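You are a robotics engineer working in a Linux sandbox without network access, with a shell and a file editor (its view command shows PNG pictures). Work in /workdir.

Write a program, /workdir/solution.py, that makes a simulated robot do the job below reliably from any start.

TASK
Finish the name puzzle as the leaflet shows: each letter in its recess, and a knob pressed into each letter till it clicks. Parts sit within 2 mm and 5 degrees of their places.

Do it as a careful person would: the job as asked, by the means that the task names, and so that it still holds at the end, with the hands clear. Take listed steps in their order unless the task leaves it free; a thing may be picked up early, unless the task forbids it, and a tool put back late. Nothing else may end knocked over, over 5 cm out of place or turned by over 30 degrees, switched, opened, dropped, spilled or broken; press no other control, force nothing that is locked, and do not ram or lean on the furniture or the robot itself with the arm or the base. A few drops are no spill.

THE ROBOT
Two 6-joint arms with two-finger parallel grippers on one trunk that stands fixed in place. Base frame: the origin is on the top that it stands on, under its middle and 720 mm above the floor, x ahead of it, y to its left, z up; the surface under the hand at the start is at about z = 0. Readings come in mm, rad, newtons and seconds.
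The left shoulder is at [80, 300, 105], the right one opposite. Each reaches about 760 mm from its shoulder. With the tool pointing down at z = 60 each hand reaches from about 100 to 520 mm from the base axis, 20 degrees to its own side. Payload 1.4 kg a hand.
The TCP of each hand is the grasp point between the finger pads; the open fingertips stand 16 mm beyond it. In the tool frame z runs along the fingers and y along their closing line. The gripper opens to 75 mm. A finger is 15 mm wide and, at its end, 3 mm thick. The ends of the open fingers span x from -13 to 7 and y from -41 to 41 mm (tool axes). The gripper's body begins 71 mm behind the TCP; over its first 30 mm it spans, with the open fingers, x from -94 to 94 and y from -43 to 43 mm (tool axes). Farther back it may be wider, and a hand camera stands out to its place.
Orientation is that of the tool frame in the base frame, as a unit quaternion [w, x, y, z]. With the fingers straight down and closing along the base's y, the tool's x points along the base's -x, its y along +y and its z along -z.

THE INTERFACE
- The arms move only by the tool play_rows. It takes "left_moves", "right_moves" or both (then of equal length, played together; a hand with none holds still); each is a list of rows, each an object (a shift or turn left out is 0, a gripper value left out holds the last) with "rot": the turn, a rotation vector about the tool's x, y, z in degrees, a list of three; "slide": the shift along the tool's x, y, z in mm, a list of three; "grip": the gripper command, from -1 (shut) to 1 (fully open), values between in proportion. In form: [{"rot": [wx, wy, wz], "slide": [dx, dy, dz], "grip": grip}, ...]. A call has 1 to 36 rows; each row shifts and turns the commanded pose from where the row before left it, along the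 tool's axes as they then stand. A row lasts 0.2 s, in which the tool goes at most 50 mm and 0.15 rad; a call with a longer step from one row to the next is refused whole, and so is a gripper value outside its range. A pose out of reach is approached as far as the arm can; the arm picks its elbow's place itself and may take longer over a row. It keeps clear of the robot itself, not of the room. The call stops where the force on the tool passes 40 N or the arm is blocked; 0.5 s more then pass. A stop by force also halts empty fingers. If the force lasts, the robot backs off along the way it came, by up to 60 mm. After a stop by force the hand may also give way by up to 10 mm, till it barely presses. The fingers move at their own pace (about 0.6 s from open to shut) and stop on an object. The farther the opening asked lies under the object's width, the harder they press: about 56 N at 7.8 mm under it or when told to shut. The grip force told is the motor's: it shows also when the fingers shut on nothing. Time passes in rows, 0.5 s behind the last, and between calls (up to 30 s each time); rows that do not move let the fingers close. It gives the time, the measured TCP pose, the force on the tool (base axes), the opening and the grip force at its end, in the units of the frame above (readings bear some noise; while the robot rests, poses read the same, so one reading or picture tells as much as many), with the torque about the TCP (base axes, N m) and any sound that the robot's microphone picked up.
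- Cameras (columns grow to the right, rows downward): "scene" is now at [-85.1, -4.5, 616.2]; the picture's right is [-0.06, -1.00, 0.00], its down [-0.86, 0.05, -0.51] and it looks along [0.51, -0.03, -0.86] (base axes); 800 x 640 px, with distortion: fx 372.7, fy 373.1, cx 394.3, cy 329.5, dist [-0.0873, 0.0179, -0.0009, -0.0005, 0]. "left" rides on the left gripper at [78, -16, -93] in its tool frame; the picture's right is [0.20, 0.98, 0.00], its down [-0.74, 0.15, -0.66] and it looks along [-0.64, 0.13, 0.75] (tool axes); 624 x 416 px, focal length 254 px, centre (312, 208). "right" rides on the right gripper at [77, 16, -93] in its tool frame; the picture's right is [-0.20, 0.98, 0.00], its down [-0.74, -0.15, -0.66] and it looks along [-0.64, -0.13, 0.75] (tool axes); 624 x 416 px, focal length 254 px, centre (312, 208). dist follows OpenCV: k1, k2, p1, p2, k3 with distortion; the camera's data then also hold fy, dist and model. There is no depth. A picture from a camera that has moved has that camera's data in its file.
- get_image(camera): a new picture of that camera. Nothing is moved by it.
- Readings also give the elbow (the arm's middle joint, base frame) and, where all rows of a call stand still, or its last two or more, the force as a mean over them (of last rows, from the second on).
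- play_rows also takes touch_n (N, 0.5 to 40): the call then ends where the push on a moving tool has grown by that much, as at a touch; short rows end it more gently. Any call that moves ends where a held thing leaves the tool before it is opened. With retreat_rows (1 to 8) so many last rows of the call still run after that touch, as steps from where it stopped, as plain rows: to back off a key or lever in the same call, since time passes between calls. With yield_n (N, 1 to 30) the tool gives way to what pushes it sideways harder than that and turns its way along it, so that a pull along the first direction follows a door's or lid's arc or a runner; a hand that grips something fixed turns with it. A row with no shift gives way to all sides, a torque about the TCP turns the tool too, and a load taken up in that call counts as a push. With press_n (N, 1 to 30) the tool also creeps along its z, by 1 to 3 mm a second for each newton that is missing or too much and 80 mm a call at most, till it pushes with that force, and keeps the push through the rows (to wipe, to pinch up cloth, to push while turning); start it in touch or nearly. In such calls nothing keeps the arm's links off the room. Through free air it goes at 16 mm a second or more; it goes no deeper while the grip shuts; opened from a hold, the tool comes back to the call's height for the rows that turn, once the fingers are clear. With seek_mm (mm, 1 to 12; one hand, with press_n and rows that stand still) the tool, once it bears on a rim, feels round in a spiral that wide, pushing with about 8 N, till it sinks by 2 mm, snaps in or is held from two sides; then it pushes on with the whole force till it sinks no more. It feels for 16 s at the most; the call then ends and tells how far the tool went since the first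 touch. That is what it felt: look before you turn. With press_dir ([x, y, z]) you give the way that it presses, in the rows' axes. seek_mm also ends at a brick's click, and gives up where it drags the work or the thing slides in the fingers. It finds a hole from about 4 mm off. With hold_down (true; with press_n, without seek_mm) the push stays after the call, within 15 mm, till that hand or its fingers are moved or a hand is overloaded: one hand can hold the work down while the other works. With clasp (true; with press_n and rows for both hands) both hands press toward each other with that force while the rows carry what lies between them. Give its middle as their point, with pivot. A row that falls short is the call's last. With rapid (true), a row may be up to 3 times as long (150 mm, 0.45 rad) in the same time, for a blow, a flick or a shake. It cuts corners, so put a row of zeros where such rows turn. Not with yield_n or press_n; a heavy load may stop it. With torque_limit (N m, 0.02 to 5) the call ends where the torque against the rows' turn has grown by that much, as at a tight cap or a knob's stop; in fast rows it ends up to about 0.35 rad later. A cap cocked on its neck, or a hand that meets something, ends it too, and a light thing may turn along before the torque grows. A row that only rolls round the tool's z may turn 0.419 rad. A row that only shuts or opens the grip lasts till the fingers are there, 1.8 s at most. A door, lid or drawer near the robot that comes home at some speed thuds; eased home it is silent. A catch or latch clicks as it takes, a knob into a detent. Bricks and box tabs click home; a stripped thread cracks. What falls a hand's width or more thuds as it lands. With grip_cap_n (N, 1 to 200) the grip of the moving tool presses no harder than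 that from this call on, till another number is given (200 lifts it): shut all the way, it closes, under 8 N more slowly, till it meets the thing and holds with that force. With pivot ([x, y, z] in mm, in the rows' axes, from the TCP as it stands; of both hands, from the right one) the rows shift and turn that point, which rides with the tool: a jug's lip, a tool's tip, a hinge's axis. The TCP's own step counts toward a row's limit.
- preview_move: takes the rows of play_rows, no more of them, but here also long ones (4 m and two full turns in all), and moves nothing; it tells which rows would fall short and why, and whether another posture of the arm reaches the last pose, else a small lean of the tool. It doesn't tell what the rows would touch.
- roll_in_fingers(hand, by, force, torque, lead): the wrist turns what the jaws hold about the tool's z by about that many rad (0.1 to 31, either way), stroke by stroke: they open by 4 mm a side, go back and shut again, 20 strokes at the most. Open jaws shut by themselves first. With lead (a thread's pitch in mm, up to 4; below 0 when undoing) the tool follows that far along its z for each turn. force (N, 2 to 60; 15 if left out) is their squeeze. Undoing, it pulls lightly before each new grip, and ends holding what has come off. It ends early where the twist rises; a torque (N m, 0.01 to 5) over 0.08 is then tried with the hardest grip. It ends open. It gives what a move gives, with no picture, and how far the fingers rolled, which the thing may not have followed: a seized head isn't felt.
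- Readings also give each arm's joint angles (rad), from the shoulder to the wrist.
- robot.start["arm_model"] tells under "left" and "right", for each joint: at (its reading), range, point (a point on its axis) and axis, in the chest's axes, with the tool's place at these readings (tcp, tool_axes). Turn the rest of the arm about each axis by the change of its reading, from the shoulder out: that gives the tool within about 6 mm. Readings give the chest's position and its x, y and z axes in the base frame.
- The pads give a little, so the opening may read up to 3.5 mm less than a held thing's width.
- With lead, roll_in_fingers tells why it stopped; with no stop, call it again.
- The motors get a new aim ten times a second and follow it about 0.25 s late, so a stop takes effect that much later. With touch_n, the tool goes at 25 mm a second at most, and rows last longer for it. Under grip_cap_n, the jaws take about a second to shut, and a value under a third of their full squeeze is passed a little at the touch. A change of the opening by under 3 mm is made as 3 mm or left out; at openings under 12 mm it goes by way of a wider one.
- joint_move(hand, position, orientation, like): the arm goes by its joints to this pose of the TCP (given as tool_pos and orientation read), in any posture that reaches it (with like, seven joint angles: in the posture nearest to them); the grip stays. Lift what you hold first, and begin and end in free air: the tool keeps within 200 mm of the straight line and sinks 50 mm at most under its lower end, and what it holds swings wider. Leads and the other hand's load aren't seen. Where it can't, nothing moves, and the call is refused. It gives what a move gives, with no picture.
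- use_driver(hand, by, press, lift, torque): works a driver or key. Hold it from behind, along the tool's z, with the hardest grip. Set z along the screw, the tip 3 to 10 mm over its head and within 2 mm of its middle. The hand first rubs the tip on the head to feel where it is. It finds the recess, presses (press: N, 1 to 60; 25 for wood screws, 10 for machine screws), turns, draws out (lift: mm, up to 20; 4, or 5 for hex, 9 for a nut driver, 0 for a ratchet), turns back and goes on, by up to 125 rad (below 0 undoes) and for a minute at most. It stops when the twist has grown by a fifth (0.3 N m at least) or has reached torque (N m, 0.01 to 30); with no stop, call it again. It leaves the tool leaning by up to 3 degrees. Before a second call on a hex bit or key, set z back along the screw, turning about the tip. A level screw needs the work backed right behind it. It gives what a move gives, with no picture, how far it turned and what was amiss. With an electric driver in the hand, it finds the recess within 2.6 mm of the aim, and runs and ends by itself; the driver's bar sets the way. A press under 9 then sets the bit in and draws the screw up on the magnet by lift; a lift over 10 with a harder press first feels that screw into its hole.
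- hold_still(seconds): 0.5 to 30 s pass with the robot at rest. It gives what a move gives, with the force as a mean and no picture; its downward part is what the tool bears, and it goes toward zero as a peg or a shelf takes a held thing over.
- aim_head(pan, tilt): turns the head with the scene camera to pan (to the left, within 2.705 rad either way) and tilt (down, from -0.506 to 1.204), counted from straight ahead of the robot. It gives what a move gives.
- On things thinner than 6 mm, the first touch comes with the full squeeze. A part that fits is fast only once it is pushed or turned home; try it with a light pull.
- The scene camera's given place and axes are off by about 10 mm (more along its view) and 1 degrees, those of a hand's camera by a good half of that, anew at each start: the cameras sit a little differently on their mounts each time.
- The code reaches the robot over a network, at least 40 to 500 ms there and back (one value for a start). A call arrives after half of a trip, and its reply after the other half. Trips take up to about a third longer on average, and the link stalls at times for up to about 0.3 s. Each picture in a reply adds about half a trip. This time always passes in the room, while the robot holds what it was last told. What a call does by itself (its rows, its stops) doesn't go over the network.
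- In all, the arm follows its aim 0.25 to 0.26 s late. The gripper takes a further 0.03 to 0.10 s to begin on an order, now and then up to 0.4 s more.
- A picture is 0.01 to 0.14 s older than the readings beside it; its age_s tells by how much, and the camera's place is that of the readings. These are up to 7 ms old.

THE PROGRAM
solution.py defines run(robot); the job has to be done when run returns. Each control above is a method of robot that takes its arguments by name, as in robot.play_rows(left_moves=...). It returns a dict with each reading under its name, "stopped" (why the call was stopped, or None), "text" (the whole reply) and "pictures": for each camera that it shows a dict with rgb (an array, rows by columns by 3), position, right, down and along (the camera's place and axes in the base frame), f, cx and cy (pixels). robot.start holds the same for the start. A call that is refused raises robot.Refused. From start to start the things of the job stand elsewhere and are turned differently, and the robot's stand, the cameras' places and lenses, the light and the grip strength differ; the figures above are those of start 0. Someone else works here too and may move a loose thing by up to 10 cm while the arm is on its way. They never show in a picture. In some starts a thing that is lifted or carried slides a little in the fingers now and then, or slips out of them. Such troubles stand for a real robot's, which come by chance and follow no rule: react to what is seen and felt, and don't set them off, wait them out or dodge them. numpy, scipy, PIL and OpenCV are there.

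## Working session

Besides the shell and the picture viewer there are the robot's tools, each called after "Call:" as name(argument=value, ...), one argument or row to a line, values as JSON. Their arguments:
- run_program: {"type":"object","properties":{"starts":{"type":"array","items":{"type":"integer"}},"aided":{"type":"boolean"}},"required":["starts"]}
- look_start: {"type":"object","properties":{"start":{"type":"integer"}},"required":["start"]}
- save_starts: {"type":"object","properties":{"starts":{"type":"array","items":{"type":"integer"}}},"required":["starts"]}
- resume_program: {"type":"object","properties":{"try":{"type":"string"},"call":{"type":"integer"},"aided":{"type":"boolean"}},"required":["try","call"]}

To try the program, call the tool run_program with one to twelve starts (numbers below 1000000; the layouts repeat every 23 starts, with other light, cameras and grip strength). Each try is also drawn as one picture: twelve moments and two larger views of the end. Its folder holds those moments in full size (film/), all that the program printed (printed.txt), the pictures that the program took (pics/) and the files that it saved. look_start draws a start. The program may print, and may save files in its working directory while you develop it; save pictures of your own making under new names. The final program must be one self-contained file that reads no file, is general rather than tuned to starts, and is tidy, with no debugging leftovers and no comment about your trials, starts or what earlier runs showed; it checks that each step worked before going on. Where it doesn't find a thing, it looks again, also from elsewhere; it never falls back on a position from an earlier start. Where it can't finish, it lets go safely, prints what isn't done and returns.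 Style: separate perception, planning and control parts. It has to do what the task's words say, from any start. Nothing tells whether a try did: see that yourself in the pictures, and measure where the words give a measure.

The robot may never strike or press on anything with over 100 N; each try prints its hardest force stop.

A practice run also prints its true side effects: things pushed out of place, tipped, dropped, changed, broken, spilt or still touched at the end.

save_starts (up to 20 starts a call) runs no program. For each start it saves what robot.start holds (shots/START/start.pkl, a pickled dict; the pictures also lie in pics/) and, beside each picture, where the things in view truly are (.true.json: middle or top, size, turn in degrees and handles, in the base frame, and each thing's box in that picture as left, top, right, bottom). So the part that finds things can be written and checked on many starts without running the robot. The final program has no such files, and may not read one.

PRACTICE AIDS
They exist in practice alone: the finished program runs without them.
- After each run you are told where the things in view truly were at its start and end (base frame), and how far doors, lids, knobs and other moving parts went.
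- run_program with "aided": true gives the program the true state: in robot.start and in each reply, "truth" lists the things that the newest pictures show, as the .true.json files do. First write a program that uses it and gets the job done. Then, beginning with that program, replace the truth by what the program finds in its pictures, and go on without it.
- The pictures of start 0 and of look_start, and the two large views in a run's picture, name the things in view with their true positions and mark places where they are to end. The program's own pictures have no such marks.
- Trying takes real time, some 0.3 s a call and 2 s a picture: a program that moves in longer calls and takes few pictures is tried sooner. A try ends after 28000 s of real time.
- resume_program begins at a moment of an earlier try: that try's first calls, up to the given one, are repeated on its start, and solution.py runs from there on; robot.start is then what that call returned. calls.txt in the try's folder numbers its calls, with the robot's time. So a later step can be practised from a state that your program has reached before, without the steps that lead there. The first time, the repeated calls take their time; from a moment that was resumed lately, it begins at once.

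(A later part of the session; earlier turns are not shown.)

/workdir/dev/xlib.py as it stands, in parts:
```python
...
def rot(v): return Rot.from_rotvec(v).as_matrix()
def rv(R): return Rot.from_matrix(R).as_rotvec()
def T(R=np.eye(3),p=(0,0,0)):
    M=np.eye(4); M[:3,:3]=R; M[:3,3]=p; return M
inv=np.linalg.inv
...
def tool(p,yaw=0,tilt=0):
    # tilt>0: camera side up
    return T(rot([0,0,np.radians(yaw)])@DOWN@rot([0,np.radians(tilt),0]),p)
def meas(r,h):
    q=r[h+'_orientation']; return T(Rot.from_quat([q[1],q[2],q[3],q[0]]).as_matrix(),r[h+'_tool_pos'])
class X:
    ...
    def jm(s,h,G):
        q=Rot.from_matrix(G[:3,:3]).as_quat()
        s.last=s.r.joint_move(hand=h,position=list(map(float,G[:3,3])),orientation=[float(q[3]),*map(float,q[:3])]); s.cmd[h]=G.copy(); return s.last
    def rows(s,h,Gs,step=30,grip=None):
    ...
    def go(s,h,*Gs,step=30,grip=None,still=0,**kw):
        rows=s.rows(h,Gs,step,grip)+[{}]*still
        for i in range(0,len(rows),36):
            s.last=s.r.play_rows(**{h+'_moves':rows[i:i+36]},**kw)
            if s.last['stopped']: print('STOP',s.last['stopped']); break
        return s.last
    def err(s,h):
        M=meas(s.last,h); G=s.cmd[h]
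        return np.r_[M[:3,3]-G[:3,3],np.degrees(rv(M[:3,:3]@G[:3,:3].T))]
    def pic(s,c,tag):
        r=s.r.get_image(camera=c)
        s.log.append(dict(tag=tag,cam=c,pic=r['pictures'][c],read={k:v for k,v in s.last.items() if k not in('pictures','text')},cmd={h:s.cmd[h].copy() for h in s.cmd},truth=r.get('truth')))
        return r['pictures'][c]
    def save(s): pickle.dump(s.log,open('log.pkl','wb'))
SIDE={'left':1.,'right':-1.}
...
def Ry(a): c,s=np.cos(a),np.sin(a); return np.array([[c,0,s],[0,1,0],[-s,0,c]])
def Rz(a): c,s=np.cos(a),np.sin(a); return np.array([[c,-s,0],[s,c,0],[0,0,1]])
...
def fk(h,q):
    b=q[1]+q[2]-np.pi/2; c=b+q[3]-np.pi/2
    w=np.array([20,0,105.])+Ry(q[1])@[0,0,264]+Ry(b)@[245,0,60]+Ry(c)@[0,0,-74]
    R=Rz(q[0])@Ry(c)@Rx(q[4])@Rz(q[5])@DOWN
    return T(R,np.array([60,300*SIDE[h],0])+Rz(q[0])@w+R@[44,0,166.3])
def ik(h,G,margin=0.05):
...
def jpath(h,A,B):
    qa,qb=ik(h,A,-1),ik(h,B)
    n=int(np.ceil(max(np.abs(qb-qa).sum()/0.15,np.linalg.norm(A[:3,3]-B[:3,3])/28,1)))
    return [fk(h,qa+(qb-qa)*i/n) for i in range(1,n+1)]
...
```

View /workdir/dev/m1.png

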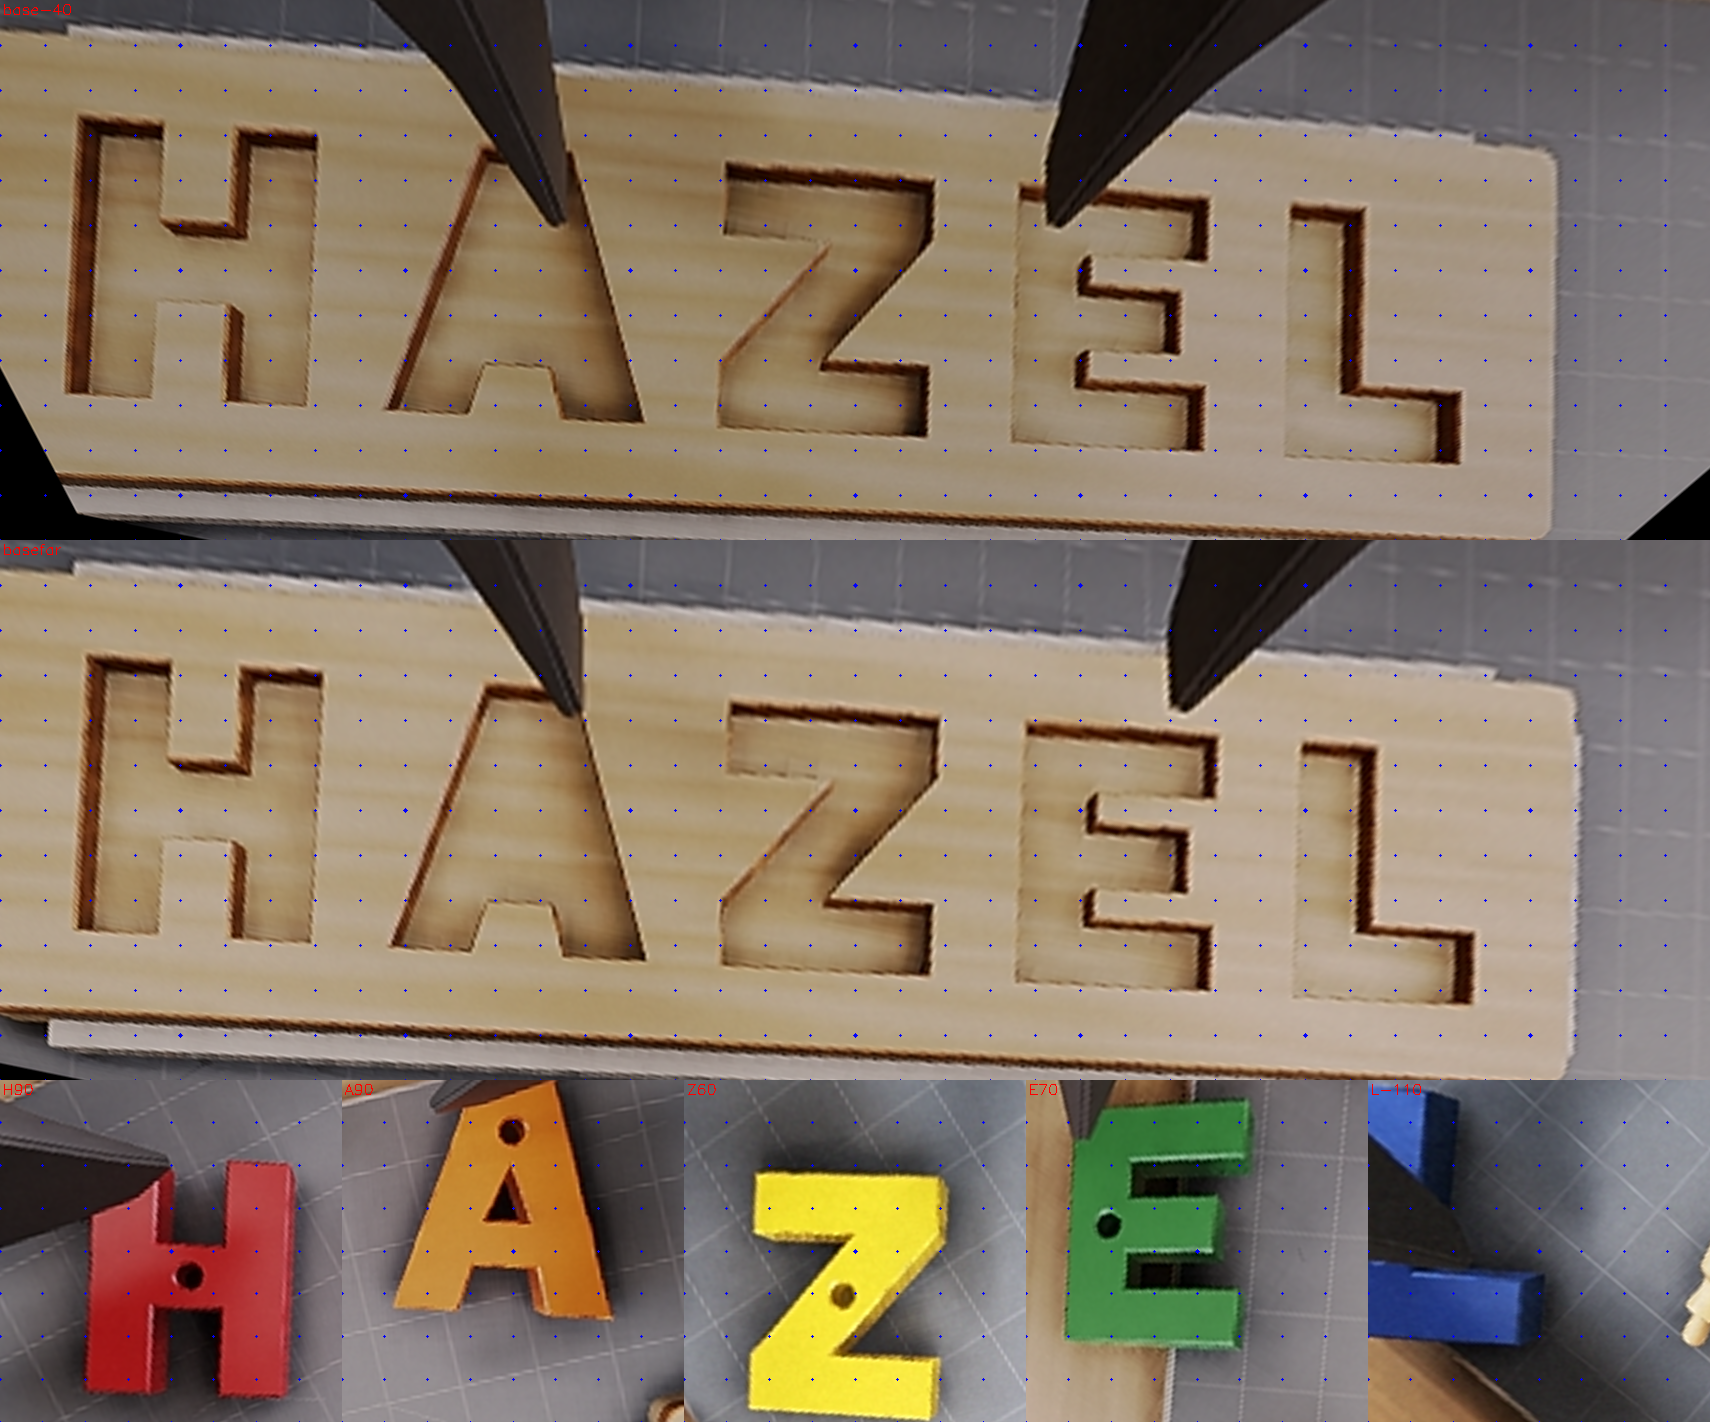

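```bash
cd /workdir; cat > dev/vis0.py <<'E'
import sys; sys.path.insert(0,'/workdir/dev')
from xlib import *
import cv2
from PIL import Image
from scipy.ndimage import map_coordinates, gaussian_filter1d
from scipy.optimize import least_squares
def campose(pic): return T(Rot.from_matrix(np.c_[pic['right'],pic['down'],pic['along']]).as_matrix(),pic['position'])
def ap(M,P): return np.asarray(P,float)@M[:3,:3].T+M[:3,3]
def px(Pc,f=254.1): return Pc[...,:2]/Pc[...,2:]*f+[312,208]
def vec(x): return T(rot(x[3:]),x[:3])
def unvec(M): return np.r_[M[:3,3],rv(M[:3,:3])]
SH={'H':[(-23,-28),(-8,-28),(-8,-7),(8,-7),(8,-28),(23,-28),(23,28),(8,28),(8,7),(-8,7),(-8,28),(-23,28)],
'A':[(-26,-28),(-11,-28),(-8,-17),(8,-17),(11,-28),(26,-28),(9,28),(-9,28)],
'Z':[(-22,-28),(22,-28),(22,-15),(-2,-15),(22,15),(22,28),(-22,28),(-22,15),(2,15),(-22,-15)],
'E':[(-21,-28),(21,-28),(21,-15),(-7,-15),(-7,-6.5),(15,-6.5),(15,6.5),(-7,6.5),(-7,15),(21,15),(21,28),(-21,28)],
'L':[(-20,-28),(20,-28),(20,-14),(-5,-14),(-5,28),(-20,28)]}
SH={k:np.array(v,float) for k,v in SH.items()}
CX=dict(H=-129,A=-60,Z=8,E=71,L=132)
def edges(poly):
    d=np.roll(poly,-1,0)-poly; l=np.linalg.norm(d,axis=1); t=d/l[:,None]; return t,np.c_[t[:,1],-t[:,0]],l
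def grow(poly,c):
    t,n,l=edges(poly); m=np.roll(n,1,0); return poly+c*(n+m)/(1+(n*m).sum(1))[:,None]
def profiles(img,uv,n,rng,step=0.5):
    s=np.arange(-rng,rng+1e-6,step); t=np.c_[-n[:,1],n[:,0]]
    P=uv[:,None,None,:]+s[None,:,None,None]*n[:,None,None,:]+np.array([-1,0,1.])[None,None,:,None]*t[:,None,None,:]
    v=map_coordinates(img,[P[...,1],P[...,0]],order=1,mode='nearest').mean(2)
    return s,v
def peak(s,r):
    i=np.clip(r.argmax(1),1,len(s)-2); k=np.arange(len(r)); a,b,c=r[k,i-1],r[k,i],r[k,i+1]
    return s[i]+(s[1]-s[0])*np.clip(0.5*(a-c)/np.minimum(a-2*b+c,-1e-9),-1,1),b
def dark_mask(pic):
    rgb=pic['rgb'].astype(float); m=np.zeros(rgb.shape[:2],'u1')
    return m
def base_samples(O,SH=SH,CX=CX,c=1.5,depth=5,ch=1.0):
    eye=inv(O)[:3,3]; out=[]
    for k,poly in SH.items():
        p=poly+[CX[k],0]; t,n,l=edges(p); rim=grow(p,c).astype('f4')
        for i in range(len(p)):
            for s in np.arange(2,l[i]-1.9,2.):
                q=p[i]+s*t[i]; top=np.r_[q+c*n[i],0]; bot=np.r_[q+(c-ch)*n[i],-depth]
                if (eye[:2]-top[:2])@n[i]>-0.05*eye[2]: continue
                hit=bot+(eye-bot)*depth/(eye[2]+depth)
                if cv2.pointPolygonTest(rim,tuple(map(float,hit[:2])),True)<0.9: continue
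                out.append((k,i,s/l[i],top,bot,np.r_[t[i],0]))
    return out
def measure_base(pic,O,rng,mask,**kw):
    S=base_samples(O,**kw); img=cv2.GaussianBlur(pic['rgb'][...,2].astype('f4'),(0,0),0.7)
    top=np.array([s[3] for s in S]);bot=np.array([s[4] for s in S]);t=np.array([s[5] for s in S])
    a=px(ap(O,top));b=px(ap(O,bot)); d=px(ap(O,top+t*.1))-a; d/=np.linalg.norm(d,axis=1)[:,None]; n=np.c_[-d[:,1],d[:,0]]
    w=((b-a)*n).sum(1); n*=np.sign(w)[:,None]; w=np.abs(w); m=a+n*w[:,None]/2
    ok=(ap(O,top)[:,2]>20)&(m[:,0]>8)&(m[:,0]<616)&(m[:,1]>8)&(m[:,1]<408)
    ok[ok]&=mask[m[ok,1].astype(int),m[ok,0].astype(int)]==0
    ww=np.maximum(w,2)[:,None]/2
    s,v1=profiles(img,m-n*ww,n,rng); s,v2=profiles(img,m+n*ww,n,rng)
    g1=-np.gradient(v1,axis=1);g2=np.gradient(v2,axis=1)
    off,st=peak(s,g1+g2); o1,s1=peak(s,g1); o2,s2=peak(s,g2)
    ok&=st>5
    return [S[i] for i in np.flatnonzero(ok)],(m+n*off[:,None])[ok],n[ok],w[ok],(m-n*ww+n*o1[:,None])[ok],(m+n*ww+n*o2[:,None])[ok]
def fit_base(pic,O,mask,ranges=(12,8,5,3,2,2),**kw):
    for rng in ranges:
        S,m,n,w,_,_=measure_base(pic,O,rng,mask,**kw); P=np.array([(s[3]+s[4])/2 for s in S])
        f=lambda x: ((px(ap(O@vec(x),P))-m)*n).sum(1)
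        r=least_squares(f,np.zeros(6),loss='cauchy',f_scale=rng/5,x_scale=[1,1,1,.01,.01,.01]); O=O@vec(r.x)
    return O,r.fun
def coarse_base(pic,B,mask):
    C=campose(pic); img=pic['rgb'][...,2].astype('f4')
    V,U=np.meshgrid(np.arange(-100,100.),np.arange(-230,230.),indexing='ij')
    uv=px(ap(inv(C)@B,np.dstack([U,V,0*U]))).astype('f4')
    R=np.log(cv2.remap(img,uv[...,0],uv[...,1],cv2.INTER_LINEAR,borderMode=cv2.BORDER_REPLICATE)+20)
    R=cv2.morphologyEx(R,cv2.MORPH_BLACKHAT,np.ones((9,9)))*(cv2.remap(mask,uv[...,0],uv[...,1],cv2.INTER_NEAREST,borderValue=1)==0)
    R=cv2.GaussianBlur(np.minimum(R,0.8),(0,0),2)
    P=np.array([(s[3]+s[4])/2 for s in base_samples(inv(C)@B)]); best=(0,)
    for yaw in np.arange(-8,8.1,1.5):
      for sc in (0.92,0.96,1,1.04,1.08):
        Q=P@Rz(np.radians(yaw)).T*sc; t=np.zeros((110,360),'f4'); t[np.clip((Q[:,1]+55).astype(int),0,109),np.clip((Q[:,0]+180).astype(int),0,359)]=1
        r=cv2.matchTemplate(R,t,cv2.TM_CCORR); _,v,_,loc=cv2.minMaxLoc(r)
        if v>best[0]: best=(v,yaw,sc,loc)
    v,yaw,sc,loc=best; G=B@T(Rz(np.radians(yaw)),[loc[0]+180-230,loc[1]+55-100,0]); O=inv(C)@G; O[:3,3]/=sc
    return O
def finger_mask(pics):
    st=np.max([cv2.GaussianBlur(p['rgb'].astype('f4').max(2),(0,0),1) for p in pics],0); m=(st<105).astype('u1'); m[300:]=1
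    return cv2.dilate(m,np.ones((9,9)))
E
cat > dev/b1.py <<'E'
from vis0 import *
L=pickle.load(open('runs/006_start11/log.pkl','rb'))
B=T(Rz(-np.pi/2),[295,-50,18]); out=[]; res=[]
for h in ('right','left'):
    mask=finger_mask([l['pic'] for l in L if l['cam']==h and not l['tag'].startswith('open')])
    for l in L:
        if l['cam']==h and l['tag'].startswith('base'):
            O=coarse_base(l['pic'],B,mask); O,r=fit_base(l['pic'],O,mask)
            E=(B@inv(O)); C=campose(l['pic'])
            print(l['tag'],len(r),np.median(np.abs(r)).round(2),E[:3,3]-C[:3,3],np.degrees(rv(E[:3,:3]@C[:3,:3].T)))
            res.append((l,O,mask))
            im=l['pic']['rgb'].copy()
            for k in SH: cv2.polylines(im,[(px(ap(O,np.c_[grow(SH[k],1.5)+[CX[k],0],np.zeros(len(SH[k]))]))*16).astype('i4')],True,(0,0,255),1,cv2.LINE_AA,4)
            out.append(im)
pickle.dump(res,open('dev/basefits.pkl','wb'))
Image.fromarray(np.vstack([np.hstack(out[i:i+3]) for i in (0,3,6)])[::1]).resize((1400,933)).save('dev/m1.png')
E
python3 dev/b1.py
```

```text
base-180 167 0.3 [ 3.56 -6.25 -6.58] [-2.92 -0.94  1.68]
base-110 189 0.34 [  4.15 -12.7   -4.86] [-2.05 -1.03  2.58]
base-40 237 0.38 [ 4.03 -8.05 -3.93] [-2.78 -0.98  2.11]
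basefar 253 0.32 [ 3.64 -6.65 -4.52] [-2.62 -0.94  2.43]
baseT1 151 0.19 [10.03 10.67  6.66] [-4.44 -0.8   2.42]
baseT2 210 0.16 [8.1  4.56 5.91] [-3.04 -1.48  2.01]
baseU 129 0.3 [ 1.62 -8.7  -7.4 ] [-0.56  2.36  3.02]
baseL90 165 0.14 [17.21  5.35  8.46] [2.92 4.94 3.69]
baseL20 232 0.29 [19.36  0.42  6.66] [4.77 4.59 4.23]
baseLT 160 0.21 [ 3.2  13.67  6.84] [2.76 2.57 3.76]
```

```bash
cd /workdir; cat > dev/b2.py <<'E'
from vis0 import *
res=pickle.load(open('dev/basefits.pkl','rb'))
keys=[(k,i) for k in SH for i in range(len(SH[k]))]
obs=[]
for j,(l,O,mask) in enumerate(res):
    S,m,n,w,a,b=measure_base(l['pic'],O,2.0,mask)
    for s,mm,nn,ww,aa,bb in zip(S,m,n,w,a,b):
        e=keys.index((s[0],s[1])); N=np.r_[s[5][1],-s[5][0],0]
        if ww>3.5: obs+= [(j,e,0,s[2],s[3],N,aa,nn),(j,e,1,s[2],s[4],N,bb,nn)]
        else: obs.append((j,e,.5,s[2],(s[3]+s[4])/2,N,mm,nn))
J,E_,K,F,P,N,M,NN=[np.array([o[i] for o in obs]) for i in range(8)]
nv=len(res); ne=len(keys)
slant=np.array([abs(np.prod(edges(SH[k])[0][i]))>0.01 for k,i in keys])
def f(x):
    off=x[6*nv:6*nv+ne]; sl=x[6*nv+ne:6*nv+2*ne]; dch,dd=x[-2:]
    Q=P+N*(off[E_]+sl[E_]*(F-.5)-K*dch)[:,None]-np.c_[0*K,0*K,K*dd]; r=np.zeros(len(P))
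    for j in range(nv): s=J==j; r[s]=((px(ap(res[j][1]@vec(x[6*j:6*j+6]),Q[s]))-M[s])*NN[s]).sum(1)
    return np.r_[r,off*0.05,sl*np.where(slant,0.05,3)]
r=least_squares(f,np.zeros(6*nv+2*ne+2),loss='cauchy',f_scale=0.3,x_scale='jac',max_nfev=30)
x=r.x; print('res',np.median(np.abs(r.fun[:len(P)])),'chamfer',1+x[-2],'depth',5+x[-1])
for e,(k,i) in enumerate(keys):
    t,n,l=edges(SH[k]); p=SH[k]+[CX[k],0]; o=1.5+x[6*nv+e]; sl=x[6*nv+ne+e]
    print(k,i,(E_==e).sum(),n[i],p[i]+n[i]*(o-sl/2) if slant[e] else '',p[(i+1)%len(p)]+n[i]*(o+sl/2) if slant[e] else round((p[i]+n[i]*o)@np.abs(n[i]),2))
# outline
for j,(l,O,mask) in enumerate(res):
    O=O@vec(x[6*j:6*j+6]); eye=inv(O)[:3,3]; img=cv2.GaussianBlur(l['pic']['rgb'][...,2].astype('f4'),(0,0),0.7); o=l['tag']
    for nm,nrm,d0,tt,ln in (('front',(0,-1),46,(1,0),160),('back',(0,1),46,(1,0),160),('left',(-1,0),175,(0,1),35),('right',(1,0),175,(0,1),35)):
        nrm=np.r_[nrm,0];tt=np.r_[tt,0]
        if eye@nrm<d0+10: continue
        s=np.arange(-4,4,0.1); Q=nrm*(d0+s[None,:,None])+tt*np.arange(-ln,ln,2.)[:,None,None]; uv=px(ap(O,Q))
        ok=((uv>5)&(uv<[619,300])).all((1,2))
        if ok.sum()<8: continue
        v=map_coordinates(img,[uv[ok,:,1],uv[ok,:,0]],order=3); g=-np.gradient(np.median(v,0)); o+=f' {nm} {d0+s[g.argmax()]:.1f}'
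    print(o)
E
python3 dev/b2.py
```

```text
res 0.13204279547845343 chamfer 0.2824519099232301 depth 4.705745145032465
H 0 0 [ 0. -1.]  -29.5
H 1 9 [ 1. -0.]  -134.4
H 2 0 [ 0. -1.]  -8.5
H 3 49 [-1. -0.]  -119.54
H 4 0 [ 0. -1.]  -29.5
H 5 54 [ 1. -0.]  -103.31
H 6 60 [0. 1.]  31.77
H 7 47 [-1. -0.]  -119.36
H 8 62 [0. 1.]  11.38
H 9 9 [ 1. -0.]  -134.36
H 10 50 [0. 1.]  31.76
H 11 189 [-1. -0.]  -150.71
A 0 5 [ 0. -1.]  -26.21
A 1 12 [ 0.96 -0.26] [-70.3  -28.19] [-67.21 -17.22]
A 2 7 [ 0. -1.]  -15.34
A 3 24 [-0.96 -0.26] [-51.92 -16.98] [-48.56 -27.88]
A 4 6 [ 0. -1.]  -26.29
A 5 124 [0.96 0.29] [-31.72 -27.31] [-48.81  28.66]
A 6 65 [0. 1.]  31.83
A 7 252 [-0.96  0.29] [-69.45  28.14] [-86.91 -27.72]
Z 0 45 [ 0. -1.]  -26.57
Z 1 16 [ 1. -0.]  30.68
Z 2 141 [0. 1.]  -10.05
Z 3 60 [ 0.78 -0.62] [  4.3  -13.64] [29.05 15.76]
Z 4 30 [ 1. -0.]  30.63
Z 5 296 [0. 1.]  31.97
Z 6 30 [-1. -0.]  -15.1
Z 7 0 [ 0. -1.]  13.5
Z 8 129 [-0.78  0.62] [ 8.33 16.34] [-16.48 -13.02]
Z 9 30 [-1. -0.]  -15.29
E 0 60 [ 0. -1.]  -26.61
E 1 45 [ 1. -0.]  94.59
E 2 139 [0. 1.]  -11.1
E 3 24 [ 1. -0.]  67.24
E 4 21 [ 0. -1.]  -4.69
E 5 49 [ 1. -0.]  88.44
E 6 120 [0. 1.]  10.48
E 7 21 [ 1. -0.]  67.21
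E 8 0 [ 0. -1.]  13.5
E 9 30 [ 1. -0.]  94.43
E 10 233 [0. 1.]  32.1
E 11 185 [-1. -0.]  50.55
L 0 19 [ 0. -1.]  -26.99
L 1 60 [ 1. -0.]  156.64
L 2 99 [0. 1.]  -9.02
L 3 148 [ 1. -0.]  132.22
L 4 48 [0. 1.]  32.09
L 5 54 [-1. -0.]  114.3
base-180 front 42.8
base-110 front 43.2
base-40 front 42.8
basefar front 42.9
baseT1
baseT2
baseU
baseL90 front 49.8
baseL20 front 42.9
baseLT
```

```bash
cd /workdir; cat >> dev/xlib.py <<'E'
def hand_balls(h,w):
    b=[]
    for s in (-1,1):
        for x,z,t in ((0,13,3),(2,0,5),(-12,3,4),(0,-20,8),(-24,-10,5),(-42,-27,6),(-65,-44,7),(-88,-56,8),(-3,-40,10),(-4,-58,12),(-45,-58,12)):
            b.append((x,s*(w/2+t),z,t))
        for x in (0,-44,-86): b.append((x,s*35,-79,10))
    b+=[(-44,0,z,32) for z in (-105,-135,-166)]+[(-78,0,-100,16),(84,-16*SIDE[h],-102,21),(45,-8*SIDE[h],-112,8),(15,0,-116,8)]
    return np.array(b,float)
def balls(h,q,w=75):
    b=q[1]+q[2]-np.pi/2; c=b+q[3]-np.pi/2; o=np.array([60,300*SIDE[h],0]); Z=Rz(q[0])
    e=np.array([20,0,105.])+Ry(q[1])@[0,0,264]; j=e+Ry(b)@[245,0,60]; W=j+Ry(c)@[0,0,-74]
    arm=[(j,42),(W+Ry(c)@[52,0,0],42),(W+Ry(c)@[62,0,15],40),((e+j)/2,40),(e,55)]
    H=hand_balls(h,w); G=fk(h,q)
    return np.r_[np.c_[H[:,:3]@G[:3,:3].T+G[:3,3],H[:,3]],[np.r_[o+Z@p,r] for p,r in arm]]
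def clear(h,q,floor=22):
    B=balls(h,q); x,y,z,r=B.T
    shelf=np.hypot(np.maximum(385-x,0),np.maximum(np.maximum(105-z,z-140),0))-r
    leaf=np.where(z>140,(400+(z-140)*0.72-x)*0.81-r,99)
    own=np.hypot(np.hypot(x-70,y-300*SIDE[h]),np.maximum(z-150,0))[:-2]-r[:-2]-55
    pole=np.hypot(x,y)-r-50
    return min(shelf.min(),leaf.min(),own.min(),pole.min(),(z-r-floor).min())
E
cat > dev/e3.py <<'E'
def views(h,n,seed,y0):
    rs=np.random.RandomState(seed); out=[]; cur=tool([230,250*SIDE[h],120]); qc=ik(h,cur)
    while len(out)<n:
        G=tool([rs.uniform(230,340),y0+rs.uniform(-130,130),rs.uniform(55,110)],rs.uniform(-180,180),rs.uniform(-15,35)); q=ik(h,G,0.1)
        if q is None: continue
        if abs(q[5])<1.2 and rs.rand()<0.7: continue
        if min(clear(h,qc+(q-qc)*t) for t in np.linspace(0.03,1,30))<14: continue
        out.append(G); qc=q
    return out
def run(robot):
    x=X(robot)
    try:
      x.jm('right',tool([230,-250,120])); x.jm('left',tool([200,420,140],40))
      for h,y0,n in (('right',-80,30),('left',20,16)):
        if h=='left':
            x.jm('right',tool([230,-400,150],-30)); x.jm('left',tool([230,250,120]))
        for i,G in enumerate(views(h,n,1,y0)):
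            q0=ik(h,x.cmd[h]); q=ik(h,G)
            r=x.go(h,*jpath(h,x.cmd[h],G),still=2)
            if r['stopped'] or any('reach' in k for k in r): print('lost',r['text'][-300:]); x.jm(h,G)
            e0=(ik(h,meas(r,h),-1)-q)*1000*np.sign(q-q0); x.pic(h,f'{h}{i}')
            o=f'{h}{i} lag {e0.round(0)}'
            if i%3==0:
                amp=np.array([12,14,16,25,25,25])*1e-3
                r=x.go(h,*[fk(h,q+amp*a) for a in (1.6,-1.6,1.4,-1.2,1,-.8,.6,-.4,.2,0)],still=2)
                o+=f' dith {((ik(h,meas(r,h),-1)-q)*1000).round(0)} {x.err(h)}'; x.pic(h,f'{h}{i}d')
            print(o)
    finally: x.save()
E
cat dev/xlib.py dev/e3.py > solution.py; time python3 -c "
from solution import *
print(len(views('right',30,1,-80)),len(views('left',16,1,20)))
print(clear('right',ik('right',tool([335,-180,96]))),clear('left',ik('left',tool([255,290,55],60,25))),clear('right',ik('right',tool([170,-333,90]))))"
```

```text
30 16
-19.631600000000013 -0.7032813922753292 -27.94794489306414
real	0m1.421s
user	0m1.121s
sys	0m0.128s
```

Call:
run_program(
  starts=[24],
)

```text
start 24: the program ran to its end; ended at 336 s after 137 calls; force stops 0; side effects: none; picture: runs/008_start24/film.png
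truly, at the start (base frame, mm): puzzle letter middle [335.0, -305.0, 14.0], turned -12.0 degrees; puzzle letter middle [289.0, -478.0, 12.0], turned -33.0 degrees; puzzle letter middle [177.0, 257.0, 14.0], turned -145.0 degrees; puzzle letter middle [198.0, -395.0, 14.0], turned 47.0 degrees; puzzle letter middle [376.0, 191.0, 14.0], turned -93.0 degrees; puzzle knob middle [391.0, 340.0, 12.0], turned -44.0 degrees; puzzle knob middle [239.0, 159.0, 12.0], turned 124.0 degrees; puzzle knob middle [303.0, 264.0, 12.0], turned 87.0 degrees; puzzle knob middle [371.0, -122.0, 12.0], turned -63.0 degrees; puzzle knob middle [188.0, -280.0, 12.0], turned 170.0 degrees; name puzzle base middle [295.0, -50.0, 12.0], turned -90.0 degrees; project board middle [275.0, -50.0, 8.0], turned -90.0 degrees; leaflet middle [528.0, -99.0, 273.0], turned -94.0 degrees; yellow t-shirt middle [140.0, 540.0, 32.0], its own corners (two of the hem, then the upper outer ends) [[144.0, 461.0, 1.0], [141.0, 533.0, 1.0], [244.0, 579.0, 1.0], [65.0, 479.0, 1.0]], the middle of its top edge [165.0, 634.0, 2.0], 21% lying open; filled resin mould middle [700.0, 230.0, 146.0], turned 90.0 degrees; dish of teal paint middle [710.0, 340.0, 148.0], turned 90.0 degrees
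truly, at the end (base frame, mm): puzzle letter middle [335.0, -305.0, 14.0], turned -12.0 degrees; puzzle letter middle [289.0, -478.0, 12.0], turned -33.0 degrees; puzzle letter middle [177.0, 257.0, 14.0], turned -145.0 degrees; puzzle letter middle [198.0, -395.0, 14.0], turned 47.0 degrees; puzzle letter middle [376.0, 191.0, 14.0], turned -93.0 degrees; puzzle knob middle [239.0, 159.0, 12.0], turned 124.0 degrees; puzzle knob middle [303.0, 264.0, 12.0], turned 87.0 degrees; puzzle knob middle [188.0, -280.0, 12.0], turned 170.0 degrees; project board middle [275.0, -50.0, 8.0], turned -90.0 degrees; name puzzle base middle [295.0, -50.0, 12.0], turned -90.0 degrees; leaflet middle [528.0, -99.0, 273.0], turned -94.0 degrees
.  -3.]
right9 lag [ -5.  -2. -16. -16. -10.  -6.] dith [-2. -1.  7.  0. -2.  4.] [-1.34 -1.71 -1.42 -0.31  0.29  0.12]
right10 lag [ -4. -13.  -2.  -9.  -5.  -1.]
right11 lag [ -3. -10. -16.  -6.  -8.  -6.]
right12 lag [ -0. -18. -19. -16.  -4.  -6.] dith [ 2. -2.  8.  2. -0.  2.] [-1.8  -1.39 -1.25 -0.37  0.26  0.19]
right13 lag [ -6.  -9.  -8. -12.  -9.  -4.]
right14 lag [ -4. -12. -12.  -8.  -7.  -6.]
right15 lag [ -3. -16. -18. -16.  -7.  -8.] dith [ 2. -1.  4.  3.  2.  3.] [-1.32 -1.09 -0.32 -0.31  0.28  0.27]
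right16 lag [ -6.  -5.  -5. -13. -11.  -5.]
right17 lag [ -1. -14. -13. -11.  -8. -10.]
right18 lag [ -9. -14. -16. -21.  -6.  -2.] dith [ 5. -0. -2.  5.  2. -1.] [-1.68  0.74  0.61 -0.01  0.19  0.22]
right19 lag [-0. -7. -2. -9. -6. -9.]
right20 lag [ -9. -14. -18.  -8. -11. -11.]
right21 lag [ -6.  -8.  -4.   4. -13.  -4.] dith [ 4.  1.  3.  4.  5. -2.] [-2.22 -0.55 -1.26 -0.28  0.4   0.16]
right22 lag [ -7. -15. -17.  -7. -10.  -7.]
right23 lag [ -5. -17. -13. -11. -11. -14.]
right24 lag [ -3.  -4.  -1. -14. -11.  -2.] dith [ 6.  1.  2.  1. -3. -4.] [-1.34  0.06 -0.6  -0.24 -0.06  0.13]
right25 lag [-11. -15. -19. -16. -10.  -4.]
right26 lag [  2. -11.   1.  -8. -10. -10.]
right27 lag [-11. -14. -13. -12.  -7.  -8.] dith [ 2. -2.  5.  2.  6. -0.] [-2.29 -0.49 -0.43 -0.04  0.42  0.11]
right28 lag [ -6.  -9.  -6. -14. -11. -10.]
right29 lag [  1.  -6. -12. -13.  -5.  -5.]
left0 lag [ -4. -10.  -2.  -5. -10.  -7.] dith [ 0. -0.  3. -1. -3. -4.] [-1.09  0.09 -0.51 -0.11  0.19 -0.23]
left1 lag [ -3. -13. -13.  -7.  -7.  -8.]
left2 lag [ -0. -10.  -5.  -9. -12.  -2.]
left3 lag [ -1. -18. -15. -11.  -9. -12.] dith [-0. -0. 10. -3. -0. -0.] [-0.68  1.66 -2.34  0.34  0.13 -0.03]
left4 lag [ -2. -14. -10.  -3. -12.  -9.]
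left5 lag [ -5. -12.  -6.  -7. -10.  -7.]
left6 lag [ -5. -12.   0.  -5.  -7.  -5.] dith [ 1.  0.  4.  0. -0. -5.] [ 0.03  0.93 -1.14  0.23  0.09 -0.21]
left7 lag [ -5. -13.  -6.  -6.  -8.  -6.]
left8 lag [ -4. -18. -16.  -5. -13.  -9.]
left9 lag [ -6. -11.  -4.  -4. -15.  -5.] dith [ 0. -5.  2.  5.  3. -3.] [-0.24  1.75  1.37  0.23 -0.09 -0.16]
left10 lag [ -4. -10.  -2.  -7.  -5.  -7.]
left11 lag [ -3.  -6.  -6.  -5. -12. -15.]
left12 lag [ -3. -11. -13.  -5.  -6. -14.] dith [-1.  2. -4.  6.  1.  2.] [-0.29  0.33  0.18  0.24  0.13  0.07]
left13 lag [ -3.  -9. -10.  -4.  -8.  -9.]
left14 lag [  0. -19. -12. -14.  -7. -14.]
left15 lag [ -0. -26. -34. -25. -15.  -7.] dith [ 0.  2.  6.  0.  0. -3.] [-0.28  1.4  -2.41  0.48  0.15 -0.14]
```

```bash
cd /workdir; d=$(ls -d runs/*/ | tail -1); echo $d; head -22 $d/printed.txt
```

```text
runs/008_start24/
right0 lag [ -9.  -4. -12. -15.  -7.  -3.] dith [-0.  7. -3. -2. -0.  1.] [ 1.05  0.55 -0.64 -0.07  0.09  0.02]
right1 lag [ -4.  -8.  -5. -10.  -4.  -3.]
right2 lag [ -5. -14.  -6.   4.  -4.  -5.]
right3 lag [ -5. -17. -13. -11.  -9.  -7.] dith [-1.  2.  3.  0.  2. -0.] [-0.8  -0.81 -1.45 -0.15  0.28 -0.06]
right4 lag [ -6. -13. -11.   7.  -9.  -6.]
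right5 lag [ -4.  -9. -11. -12.  -7.  -7.]
right6 lag [ -5. -14. -11.  -9.  -6. -11.] dith [ 1.  1.  4. -2.  1.  2.] [-0.8  -0.25 -1.05 -0.08  0.17  0.17]
right7 lag [ -4. -14. -14.  -6. -11.  -7.]
right8 lag [ -6.  -7.  -6. -11. -12.  -3.]
right9 lag [ -5.  -2. -16. -16. -10.  -6.] dith [-2. -1.  7.  0. -2.  4.] [-1.34 -1.71 -1.42 -0.31  0.29  0.12]
right10 lag [ -4. -13.  -2.  -9.  -5.  -1.]
right11 lag [ -3. -10. -16.  -6.  -8.  -6.]
right12 lag [ -0. -18. -19. -16.  -4.  -6.] dith [ 2. -2.  8.  2. -0.  2.] [-1.8  -1.39 -1.25 -0.37  0.26  0.19]
right13 lag [ -6.  -9.  -8. -12.  -9.  -4.]
right14 lag [ -4. -12. -12.  -8.  -7.  -6.]
right15 lag [ -3. -16. -18. -16.  -7.  -8.] dith [ 2. -1.  4.  3.  2.  3.] [-1.32 -1.09 -0.32 -0.31  0.28  0.27]
right16 lag [ -6.  -5.  -5. -13. -11.  -5.]
right17 lag [ -1. -14. -13. -11.  -8. -10.]
right18 lag [ -9. -14. -16. -21.  -6.  -2.] dith [ 5. -0. -2.  5.  2. -1.] [-1.68  0.74  0.61 -0.01  0.19  0.22]
right19 lag [-0. -7. -2. -9. -6. -9.]
right20 lag [ -9. -14. -18.  -8. -11. -11.]
right21 lag [ -6.  -8.  -4.   4. -13.  -4.] dith [ 4.  1.  3.  4.  5. -2.] [-2.22 -0.55 -1.26 -0.28  0.4   0.16]
```

```bash
cd /workdir; cat > dev/b1.py <<'E'
from vis0 import *
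import vis0
L=pickle.load(open('runs/008_start24/log.pkl','rb'))
B=T(Rz(-np.pi/2),[295,-50,18]); res=[]
for h in ('right','left'):
    mask=finger_mask([l['pic'] for l in L if l['cam']==h])
    for l in L:
        if l['cam']==h:
            try:
                O=coarse_base(l['pic'],B,mask); O,r=fit_base(l['pic'],O,mask)
            except Exception as e: print(l['tag'],'fail'); continue
            E=(B@inv(O)); C=campose(l['pic'])
            ok=len(r)>90 and np.median(np.abs(r))<0.45 and np.linalg.norm(E[:3,3]-C[:3,3])<35
            if not ok: print(l['tag'],len(r),np.median(np.abs(r)).round(2),E[:3,3]-C[:3,3],np.degrees(rv(E[:3,:3]@C[:3,:3].T)))
            else: res.append((l,O,mask))
print(len(res))
pickle.dump(res,open('dev/basefits.pkl','wb'))
E
python3 dev/b1.py; time python3 dev/b2.py | grep -v '^right[0-9d]*$' | grep -v '^left[0-9d]*$' | head -70
```

```text
right22 72 0.06 [ 0.23 10.02 10.45] [-2.19 -1.08 -1.9 ]
left0 64 0.06 [-2.86  2.45 -0.71] [ 0.28 -0.01 -0.22]
left0d 64 0.07 [-3.53  1.94 -0.8 ] [ 0.31 -0.16 -0.34]
left13 88 0.11 [12.85 12.24 -1.05] [0.98 3.11 0.34]
58
res 0.09245562818269082 chamfer 0.5434531426221774 depth 4.145306494378624
H 0 129 [ 0. -1.]  -30.05
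H 1 18 [ 1. -0.]  -126.98
H 2 88 [ 0. -1.]  -10.18
H 3 531 [-1. -0.]  -113.46
H 4 158 [ 0. -1.]  -30.07
H 5 137 [ 1. -0.]  -96.77
H 6 159 [0. 1.]  26.2
H 7 432 [-1. -0.]  -113.4
H 8 175 [0. 1.]  6.3
H 9 25 [ 1. -0.]  -126.92
H 10 85 [0. 1.]  26.25
H 11 1286 [-1. -0.]  -143.66
A 0 176 [ 0. -1.]  -30.15
A 1 28 [ 0.96 -0.26] [-64.39 -29.8 ] [-61.3  -18.83]
A 2 192 [ 0. -1.]  -19.5
A 3 264 [-0.96 -0.26] [-49.43 -16.3 ] [-46.17 -27.23]
A 4 197 [ 0. -1.]  -30.2
A 5 341 [0.96 0.29] [-29.4 -26.6] [-46.33  29.42]
A 6 320 [0. 1.]  26.24
A 7 1715 [-0.96  0.29] [-64.38  26.6 ] [-81.4 -29.4]
Z 0 649 [ 0. -1.]  -30.25
Z 1 152 [ 1. -0.]  31.81
Z 2 410 [0. 1.]  -14.67
Z 3 483 [ 0.78 -0.62] [  7.9  -16.52] [32.42 13.06]
Z 4 148 [ 1. -0.]  31.87
Z 5 1171 [0. 1.]  26.24
Z 6 227 [-1. -0.]  -12.99
Z 7 157 [ 0. -1.]  10.79
Z 8 965 [-0.78  0.62] [11.72 13.62] [-12.83 -15.93]
Z 9 230 [-1. -0.]  -12.98
E 0 589 [ 0. -1.]  -30.23
E 1 265 [ 1. -0.]  93.28
E 2 379 [0. 1.]  -15.79
E 3 129 [ 1. -0.]  66.94
E 4 224 [ 0. -1.]  -9.28
E 5 250 [ 1. -0.]  87.41
E 6 359 [0. 1.]  5.23
E 7 131 [ 1. -0.]  66.92
E 8 195 [ 0. -1.]  11.64
E 9 254 [ 1. -0.]  93.31
E 10 969 [0. 1.]  26.26
E 11 769 [-1. -0.]  50.45
L 0 492 [ 0. -1.]  -30.32
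L 1 282 [ 1. -0.]  152.87
L 2 237 [0. 1.]  -13.83
L 3 1016 [ 1. -0.]  129.41
L 4 220 [0. 1.]  26.13
L 5 329 [-1. -0.]  111.88
right0 right 174.9
right0d right 175.0
right5 front 46.6
right6 front 46.5
right6d front 46.4
right12 back 49.8
right12d back 49.9
right13 right 175.1
right15d front 46.3
right17 front 46.5
right18 front 46.5
right18d front 46.5
right20 front 46.7
right23 front 46.3
right28 front 47.1 right 174.6
right29 front 46.3
left5 front 46.5
left7 front 46.7
left8 front 46.8
left9 front 46.5
left9d front 48.7
real	2m4.980s
user	2m18.396s
sys	0m5.941s
```

```bash
cd /workdir; python3 - <<'E'
import re
s=open('dev/vis0.py').read()
a=s.index("SH={'H'"); b=s.index("SH={k:")
s=s[:a]+"""SH={'H':[(-23,-28),(-8.5,-28),(-8.5,-7.25),(8.5,-7.25),(8.5,-28),(23,-28),(23,28),(8.5,28),(8.5,7.25),(-8.5,7.25),(-8.5,28),(-23,28)],
'A':[(-26,-28),(-11,-28),(-7.7,-17),(7.7,-17),(11,-28),(26,-28),(9,28),(-9,28)],
'Z':[(-22,-28),(22,-28),(22,-14.5),(-2.8,-14.5),(22,15.3),(22,28),(-22,28),(-22,14.5),(2.8,14.5),(-22,-15.3)],
'E':[(-21,-28),(21,-28),(21,-15.5),(-6.5,-15.5),(-6.5,-6.25),(15,-6.25),(15,6.25),(-6.5,6.25),(-6.5,15.5),(21,15.5),(21,28),(-21,28)],
'L':[(-20,-28),(20,-28),(20,-13.5),(-4.5,-13.5),(-4.5,28),(-20,28)]}
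"""+s[b:]
s=s.replace("CX=dict(H=-129,A=-60,Z=8,E=71,L=132)","CX=dict(H=-130,A=-62,Z=5,E=70,L=133)").replace("c=1.5,depth=5,ch=1.0","c=1.35,depth=4.3,ch=0.55")
open('dev/vis0.py','w').write(s)
E
sed -i 's/len(r)>90/len(r)>60/' dev/b1.py; python3 dev/b1.py
cat > dev/c1.py <<'E'
from vis0 import *
res=pickle.load(open('dev/basefits.pkl','rb'))
B=T(Rz(-np.pi/2),[295,-50,18])
def frames(h,q):
    b=q[1]+q[2]-np.pi/2; c=b+q[3]-np.pi/2; o=np.array([60,300*SIDE[h],0]); Z=Rz(q[0])
    s=np.array([20,0,105.]); e=s+Ry(q[1])@[0,0,264]; j=e+Ry(b)@[245,0,60]; W=j+Ry(c)@[0,0,-74]
    G=fk(h,q)
    return np.array([o]+[o+Z@p for p in (s,e,j,W,W)]),np.array([[0,0,1],Z[:,1],Z[:,1],Z[:,1],Z@Ry(c)[:,0],-G[:3,2]]),G
def torque(h,q):
    P,A,G=frames(h,q); hand=ap(G,[-40,0,-95])
    ms=[((P[1]+P[2])/2,1.3,1),((P[2]+P[3])/2,0.9,2),((P[3]+P[4])/2,0.45,3),(P[4],0.35,4),(hand,0.7,5)]
    return np.array([sum(np.cross(p-P[i],[0,0,-9.81*m])@A[i] for p,m,k in ms if k>=i) for i in range(6)])/1000
for h in ('right','left'):
    D=[(l,O) for l,O,m in res if l['cam']==h]
    l=D[0][0]; MT=inv(meas(l['read'],h))@campose(l['pic'])
    Q=[ik(h,campose(l['pic'])@inv(MT),-1) for l,O in D]; TQ=[torque(h,q) for q in Q]
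    LAG=[ik(h,l['cmd'][h],-1)-q for (l,O),q in zip(D,Q)]
    def resid(x,use):
        r=[]
        for (l,O),q,tq,lag in zip(D,Q,TQ,LAG):
            dq=x[6:12]+use[0]*x[12:18]*tq+use[1]*x[18:24]*np.tanh(tq/0.05)+use[2]*x[24:30]*(q-[0,.2,1.8,1.1,0,0])+use[3]*(x[30:36]*np.sin(q)+x[36:42]*np.cos(q))+use[4]*x[42:48]*np.tanh(lag/0.004)
            C=fk(h,q+dq)@MT@vec(x[:6]); E=B@inv(O); a=ap(C,[0,0,150]); b=ap(E,[0,0,150])
            r.append(np.r_[a-b,np.degrees(rv(C[:3,:3]@E[:3,:3].T))*2])
        return np.array(r)
    for use in ((0,0,0,0,0),(1,0,0,0,0),(1,1,0,0,0),(1,0,1,0,0),(1,0,0,0,1),(1,1,1,0,1),(1,1,1,1,1)):
        sg=np.r_[[5]*3,[.02]*3,[.04]*6,[.02]*6,[.02]*6,[.03]*6,[.03]*12,[.02]*6]
        r=least_squares(lambda x:np.r_[resid(x,use).ravel(),x/sg*.5],np.zeros(48),x_scale=sg,loss='soft_l1',max_nfev=8)
        R=resid(r.x,use); print(h,use,np.sqrt((R**2).mean(0))/[1,1,1,2,2,2])
        if use in((1,0,0,0,0),(1,1,1,0,1)): x=r.x.copy(); x[3:]*=180/np.pi; print(x.reshape(8,6))
E
python3 dev/c1.py
```

```text
62
right (0, 0, 0, 0, 0) [0.92 1.37 1.19 0.21 0.31 0.17]
right (1, 0, 0, 0, 0) [1.08 1.53 0.76 0.25 0.35 0.21]
[[  4.79   4.82 -13.49  -0.12  -0.22   0.21]
 [  1.23  -1.31   0.36  -1.2   -1.26  -3.47]
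 [  0.     0.09   0.11   0.21   0.42  -0.  ]
 [  0.     0.     0.     0.     0.     0.  ]
 [  0.     0.     0.     0.     0.     0.  ]
 [  0.     0.     0.     0.     0.     0.  ]
 [  0.     0.     0.     0.     0.     0.  ]
 [  0.     0.     0.     0.     0.     0.  ]]
right (1, 1, 0, 0, 0) [1.09 1.67 0.66 0.27 0.38 0.22]
right (1, 0, 1, 0, 0) [1.36 1.05 0.51 0.33 0.34 0.37]
right (1, 0, 0, 0, 1) [1.98 1.59 0.74 0.34 0.32 0.15]
right (1, 1, 1, 0, 1) [1.53 0.76 0.68 0.52 0.27 0.29]
[[ 4.89 -1.1  -7.82 -0.13 -0.36  0.15]
 [ 0.34 -1.44 -0.25  0.8  -1.65 -3.7 ]
 [ 0.    0.15 -0.13  0.09  0.11  0.  ]
 [-0.   -0.36 -0.06  0.11  0.27  0.  ]
 [ 0.97  0.68  0.48 -0.4  -0.64 -0.03]
 [ 0.   -0.    0.    0.   -0.   -0.  ]
 [ 0.    0.   -0.    0.    0.    0.  ]
 [-0.15  0.01  0.02 -0.15 -0.17 -0.02]]
right (1, 1, 1, 1, 1) [1.52 0.62 0.67 0.52 0.28 0.38]
left (0, 0, 0, 0, 0) [1.37 0.69 1.18 0.25 0.14 0.18]
left (1, 0, 0, 0, 0) [1.29 0.72 1.08 0.19 0.14 0.18]
[[ 0.11 -2.63 -7.91 -0.22 -0.39  0.05]
 [ 1.21  0.18  0.03  1.34 -0.19 -1.01]
 [ 0.    0.08  0.03  0.88  0.31 -0.  ]
 [ 0.    0.    0.    0.    0.    0.  ]
 [ 0.    0.    0.    0.    0.    0.  ]
 [ 0.    0.    0.    0.    0.    0.  ]
 [ 0.    0.    0.    0.    0.    0.  ]
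 [ 0.    0.    0.    0.    0.    0.  ]]
left (1, 1, 0, 0, 0) [1.19 0.71 1.11 0.2  0.17 0.18]
left (1, 0, 1, 0, 0) [0.99 0.6  1.21 0.18 0.17 0.19]
left (1, 0, 0, 0, 1) [1.03 1.07 1.24 0.28 0.29 0.18]
left (1, 1, 1, 0, 1) [2.22 1.81 1.18 0.37 0.63 0.19]
[[-0.   -1.53 -3.08  0.1  -0.23  0.12]
 [ 0.54 -0.38  0.02  1.37  0.02 -0.87]
 [-0.    0.08  0.05  0.01 -0.02 -0.  ]
 [-0.   -0.1   0.01  0.12 -0.09 -0.  ]
 [-0.52  0.2  -0.22  0.05  0.04  0.16]
 [ 0.   -0.    0.    0.   -0.    0.  ]
 [-0.    0.   -0.   -0.    0.    0.  ]
 [-0.33 -0.02 -0.04 -0.01 -0.08 -0.04]]
left (1, 1, 1, 1, 1) [2.85 2.72 1.18 0.33 0.68 0.3 ]
```

```bash
cd /workdir; python3 - <<'E'
s=open('dev/c1.py').read()
a=s.index("        r=least_squares"); 
s=s[:a]+"""        x=np.zeros(48)
        for it in range(3):
            r0=resid(x,use).ravel(); J=np.array([(resid(x+np.eye(48)[i]*sg[i]*.01,use).ravel()-r0)/.01 for i in range(48)]).T
            w=1/np.sqrt(1+(r0/1.0)**2) if it else np.ones(len(r0))
            x=x+sg*np.linalg.lstsq(np.r_[J*w[:,None],np.eye(48)*.5],-np.r_[r0*w,x/sg*.5],rcond=None)[0]
        R=resid(x,use); print(h,use,np.sqrt((R**2).mean(0))/[1,1,1,2,2,2])
        if use in((1,0,0,0,0),(1,1,1,0,1)): x=x.copy(); x[3:]*=180/np.pi; x=x.reshape(8,6); print(x[np.abs(x).sum(1)>1e-6])
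"""
open('dev/c1.py','w').write(s)
E
python3 dev/c1.py
```

```text
right (0, 0, 0, 0, 0) [0.92 1.44 1.17 0.21 0.3  0.17]
right (1, 0, 0, 0, 0) [0.88 1.43 0.51 0.21 0.32 0.18]
[[  4.63   6.61 -16.57  -0.27  -0.27   0.19]
 [  1.19  -1.41   2.57  -2.03  -1.4   -3.54]
 [  0.     0.13  -0.21   0.69  -0.84  -0.01]]
right (1, 1, 0, 0, 0) [0.87 1.41 0.51 0.21 0.32 0.18]
right (1, 0, 1, 0, 0) [0.78 0.8  0.48 0.25 0.3  0.26]
right (1, 0, 0, 0, 1) [0.84 1.26 0.53 0.22 0.28 0.1 ]
right (1, 1, 1, 0, 1) [0.59 0.73 0.47 0.25 0.29 0.21]
[[  4.65   4.96 -14.97  -0.22  -0.24   0.2 ]
 [  0.5   -1.06   0.44  -1.59  -1.37  -3.5 ]
 [ -0.     0.1    0.12   1.21  -0.27  -0.  ]
 [ -0.    -0.27   0.11  -0.08  -0.    -0.04]
 [  0.73   1.27   0.93   1.04   0.25  -0.06]
 [ -0.18  -0.03  -0.05  -0.11  -0.12  -0.02]]
right (1, 1, 1, 1, 1) [0.6  0.73 0.38 0.24 0.28 0.2 ]
left (0, 0, 0, 0, 0) [1.41 0.65 1.21 0.25 0.12 0.18]
left (1, 0, 0, 0, 0) [1.33 0.68 1.08 0.19 0.13 0.18]
[[ 0.14 -2.35 -8.22 -0.22 -0.4   0.05]
 [ 1.2   0.19  0.38  1.25 -0.17 -1.  ]
 [ 0.    0.08 -0.02  1.01  0.2  -0.  ]]
left (1, 1, 0, 0, 0) [1.26 0.68 1.1  0.2  0.14 0.18]
left (1, 0, 1, 0, 0) [1.02 0.56 1.14 0.2  0.14 0.19]
left (1, 0, 0, 0, 1) [1.06 0.78 0.87 0.19 0.14 0.15]
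left (1, 1, 1, 0, 1) [0.64 0.6  0.9  0.18 0.15 0.18]
[[ 0.21 -5.14 -5.83 -0.26 -0.36  0.07]
 [ 2.21 -0.04 -0.8   2.04 -0.21 -0.98]
 [-0.    0.1   0.13 -0.02 -0.03  0.  ]
 [ 0.   -0.01 -0.2   0.11 -0.04  0.05]
 [ 1.03  0.4   0.27 -0.24 -0.03 -0.03]
 [-0.25 -0.2  -0.11 -0.02 -0.1  -0.04]]
left (1, 1, 1, 1, 1) [0.6  0.57 0.84 0.18 0.16 0.17]
```

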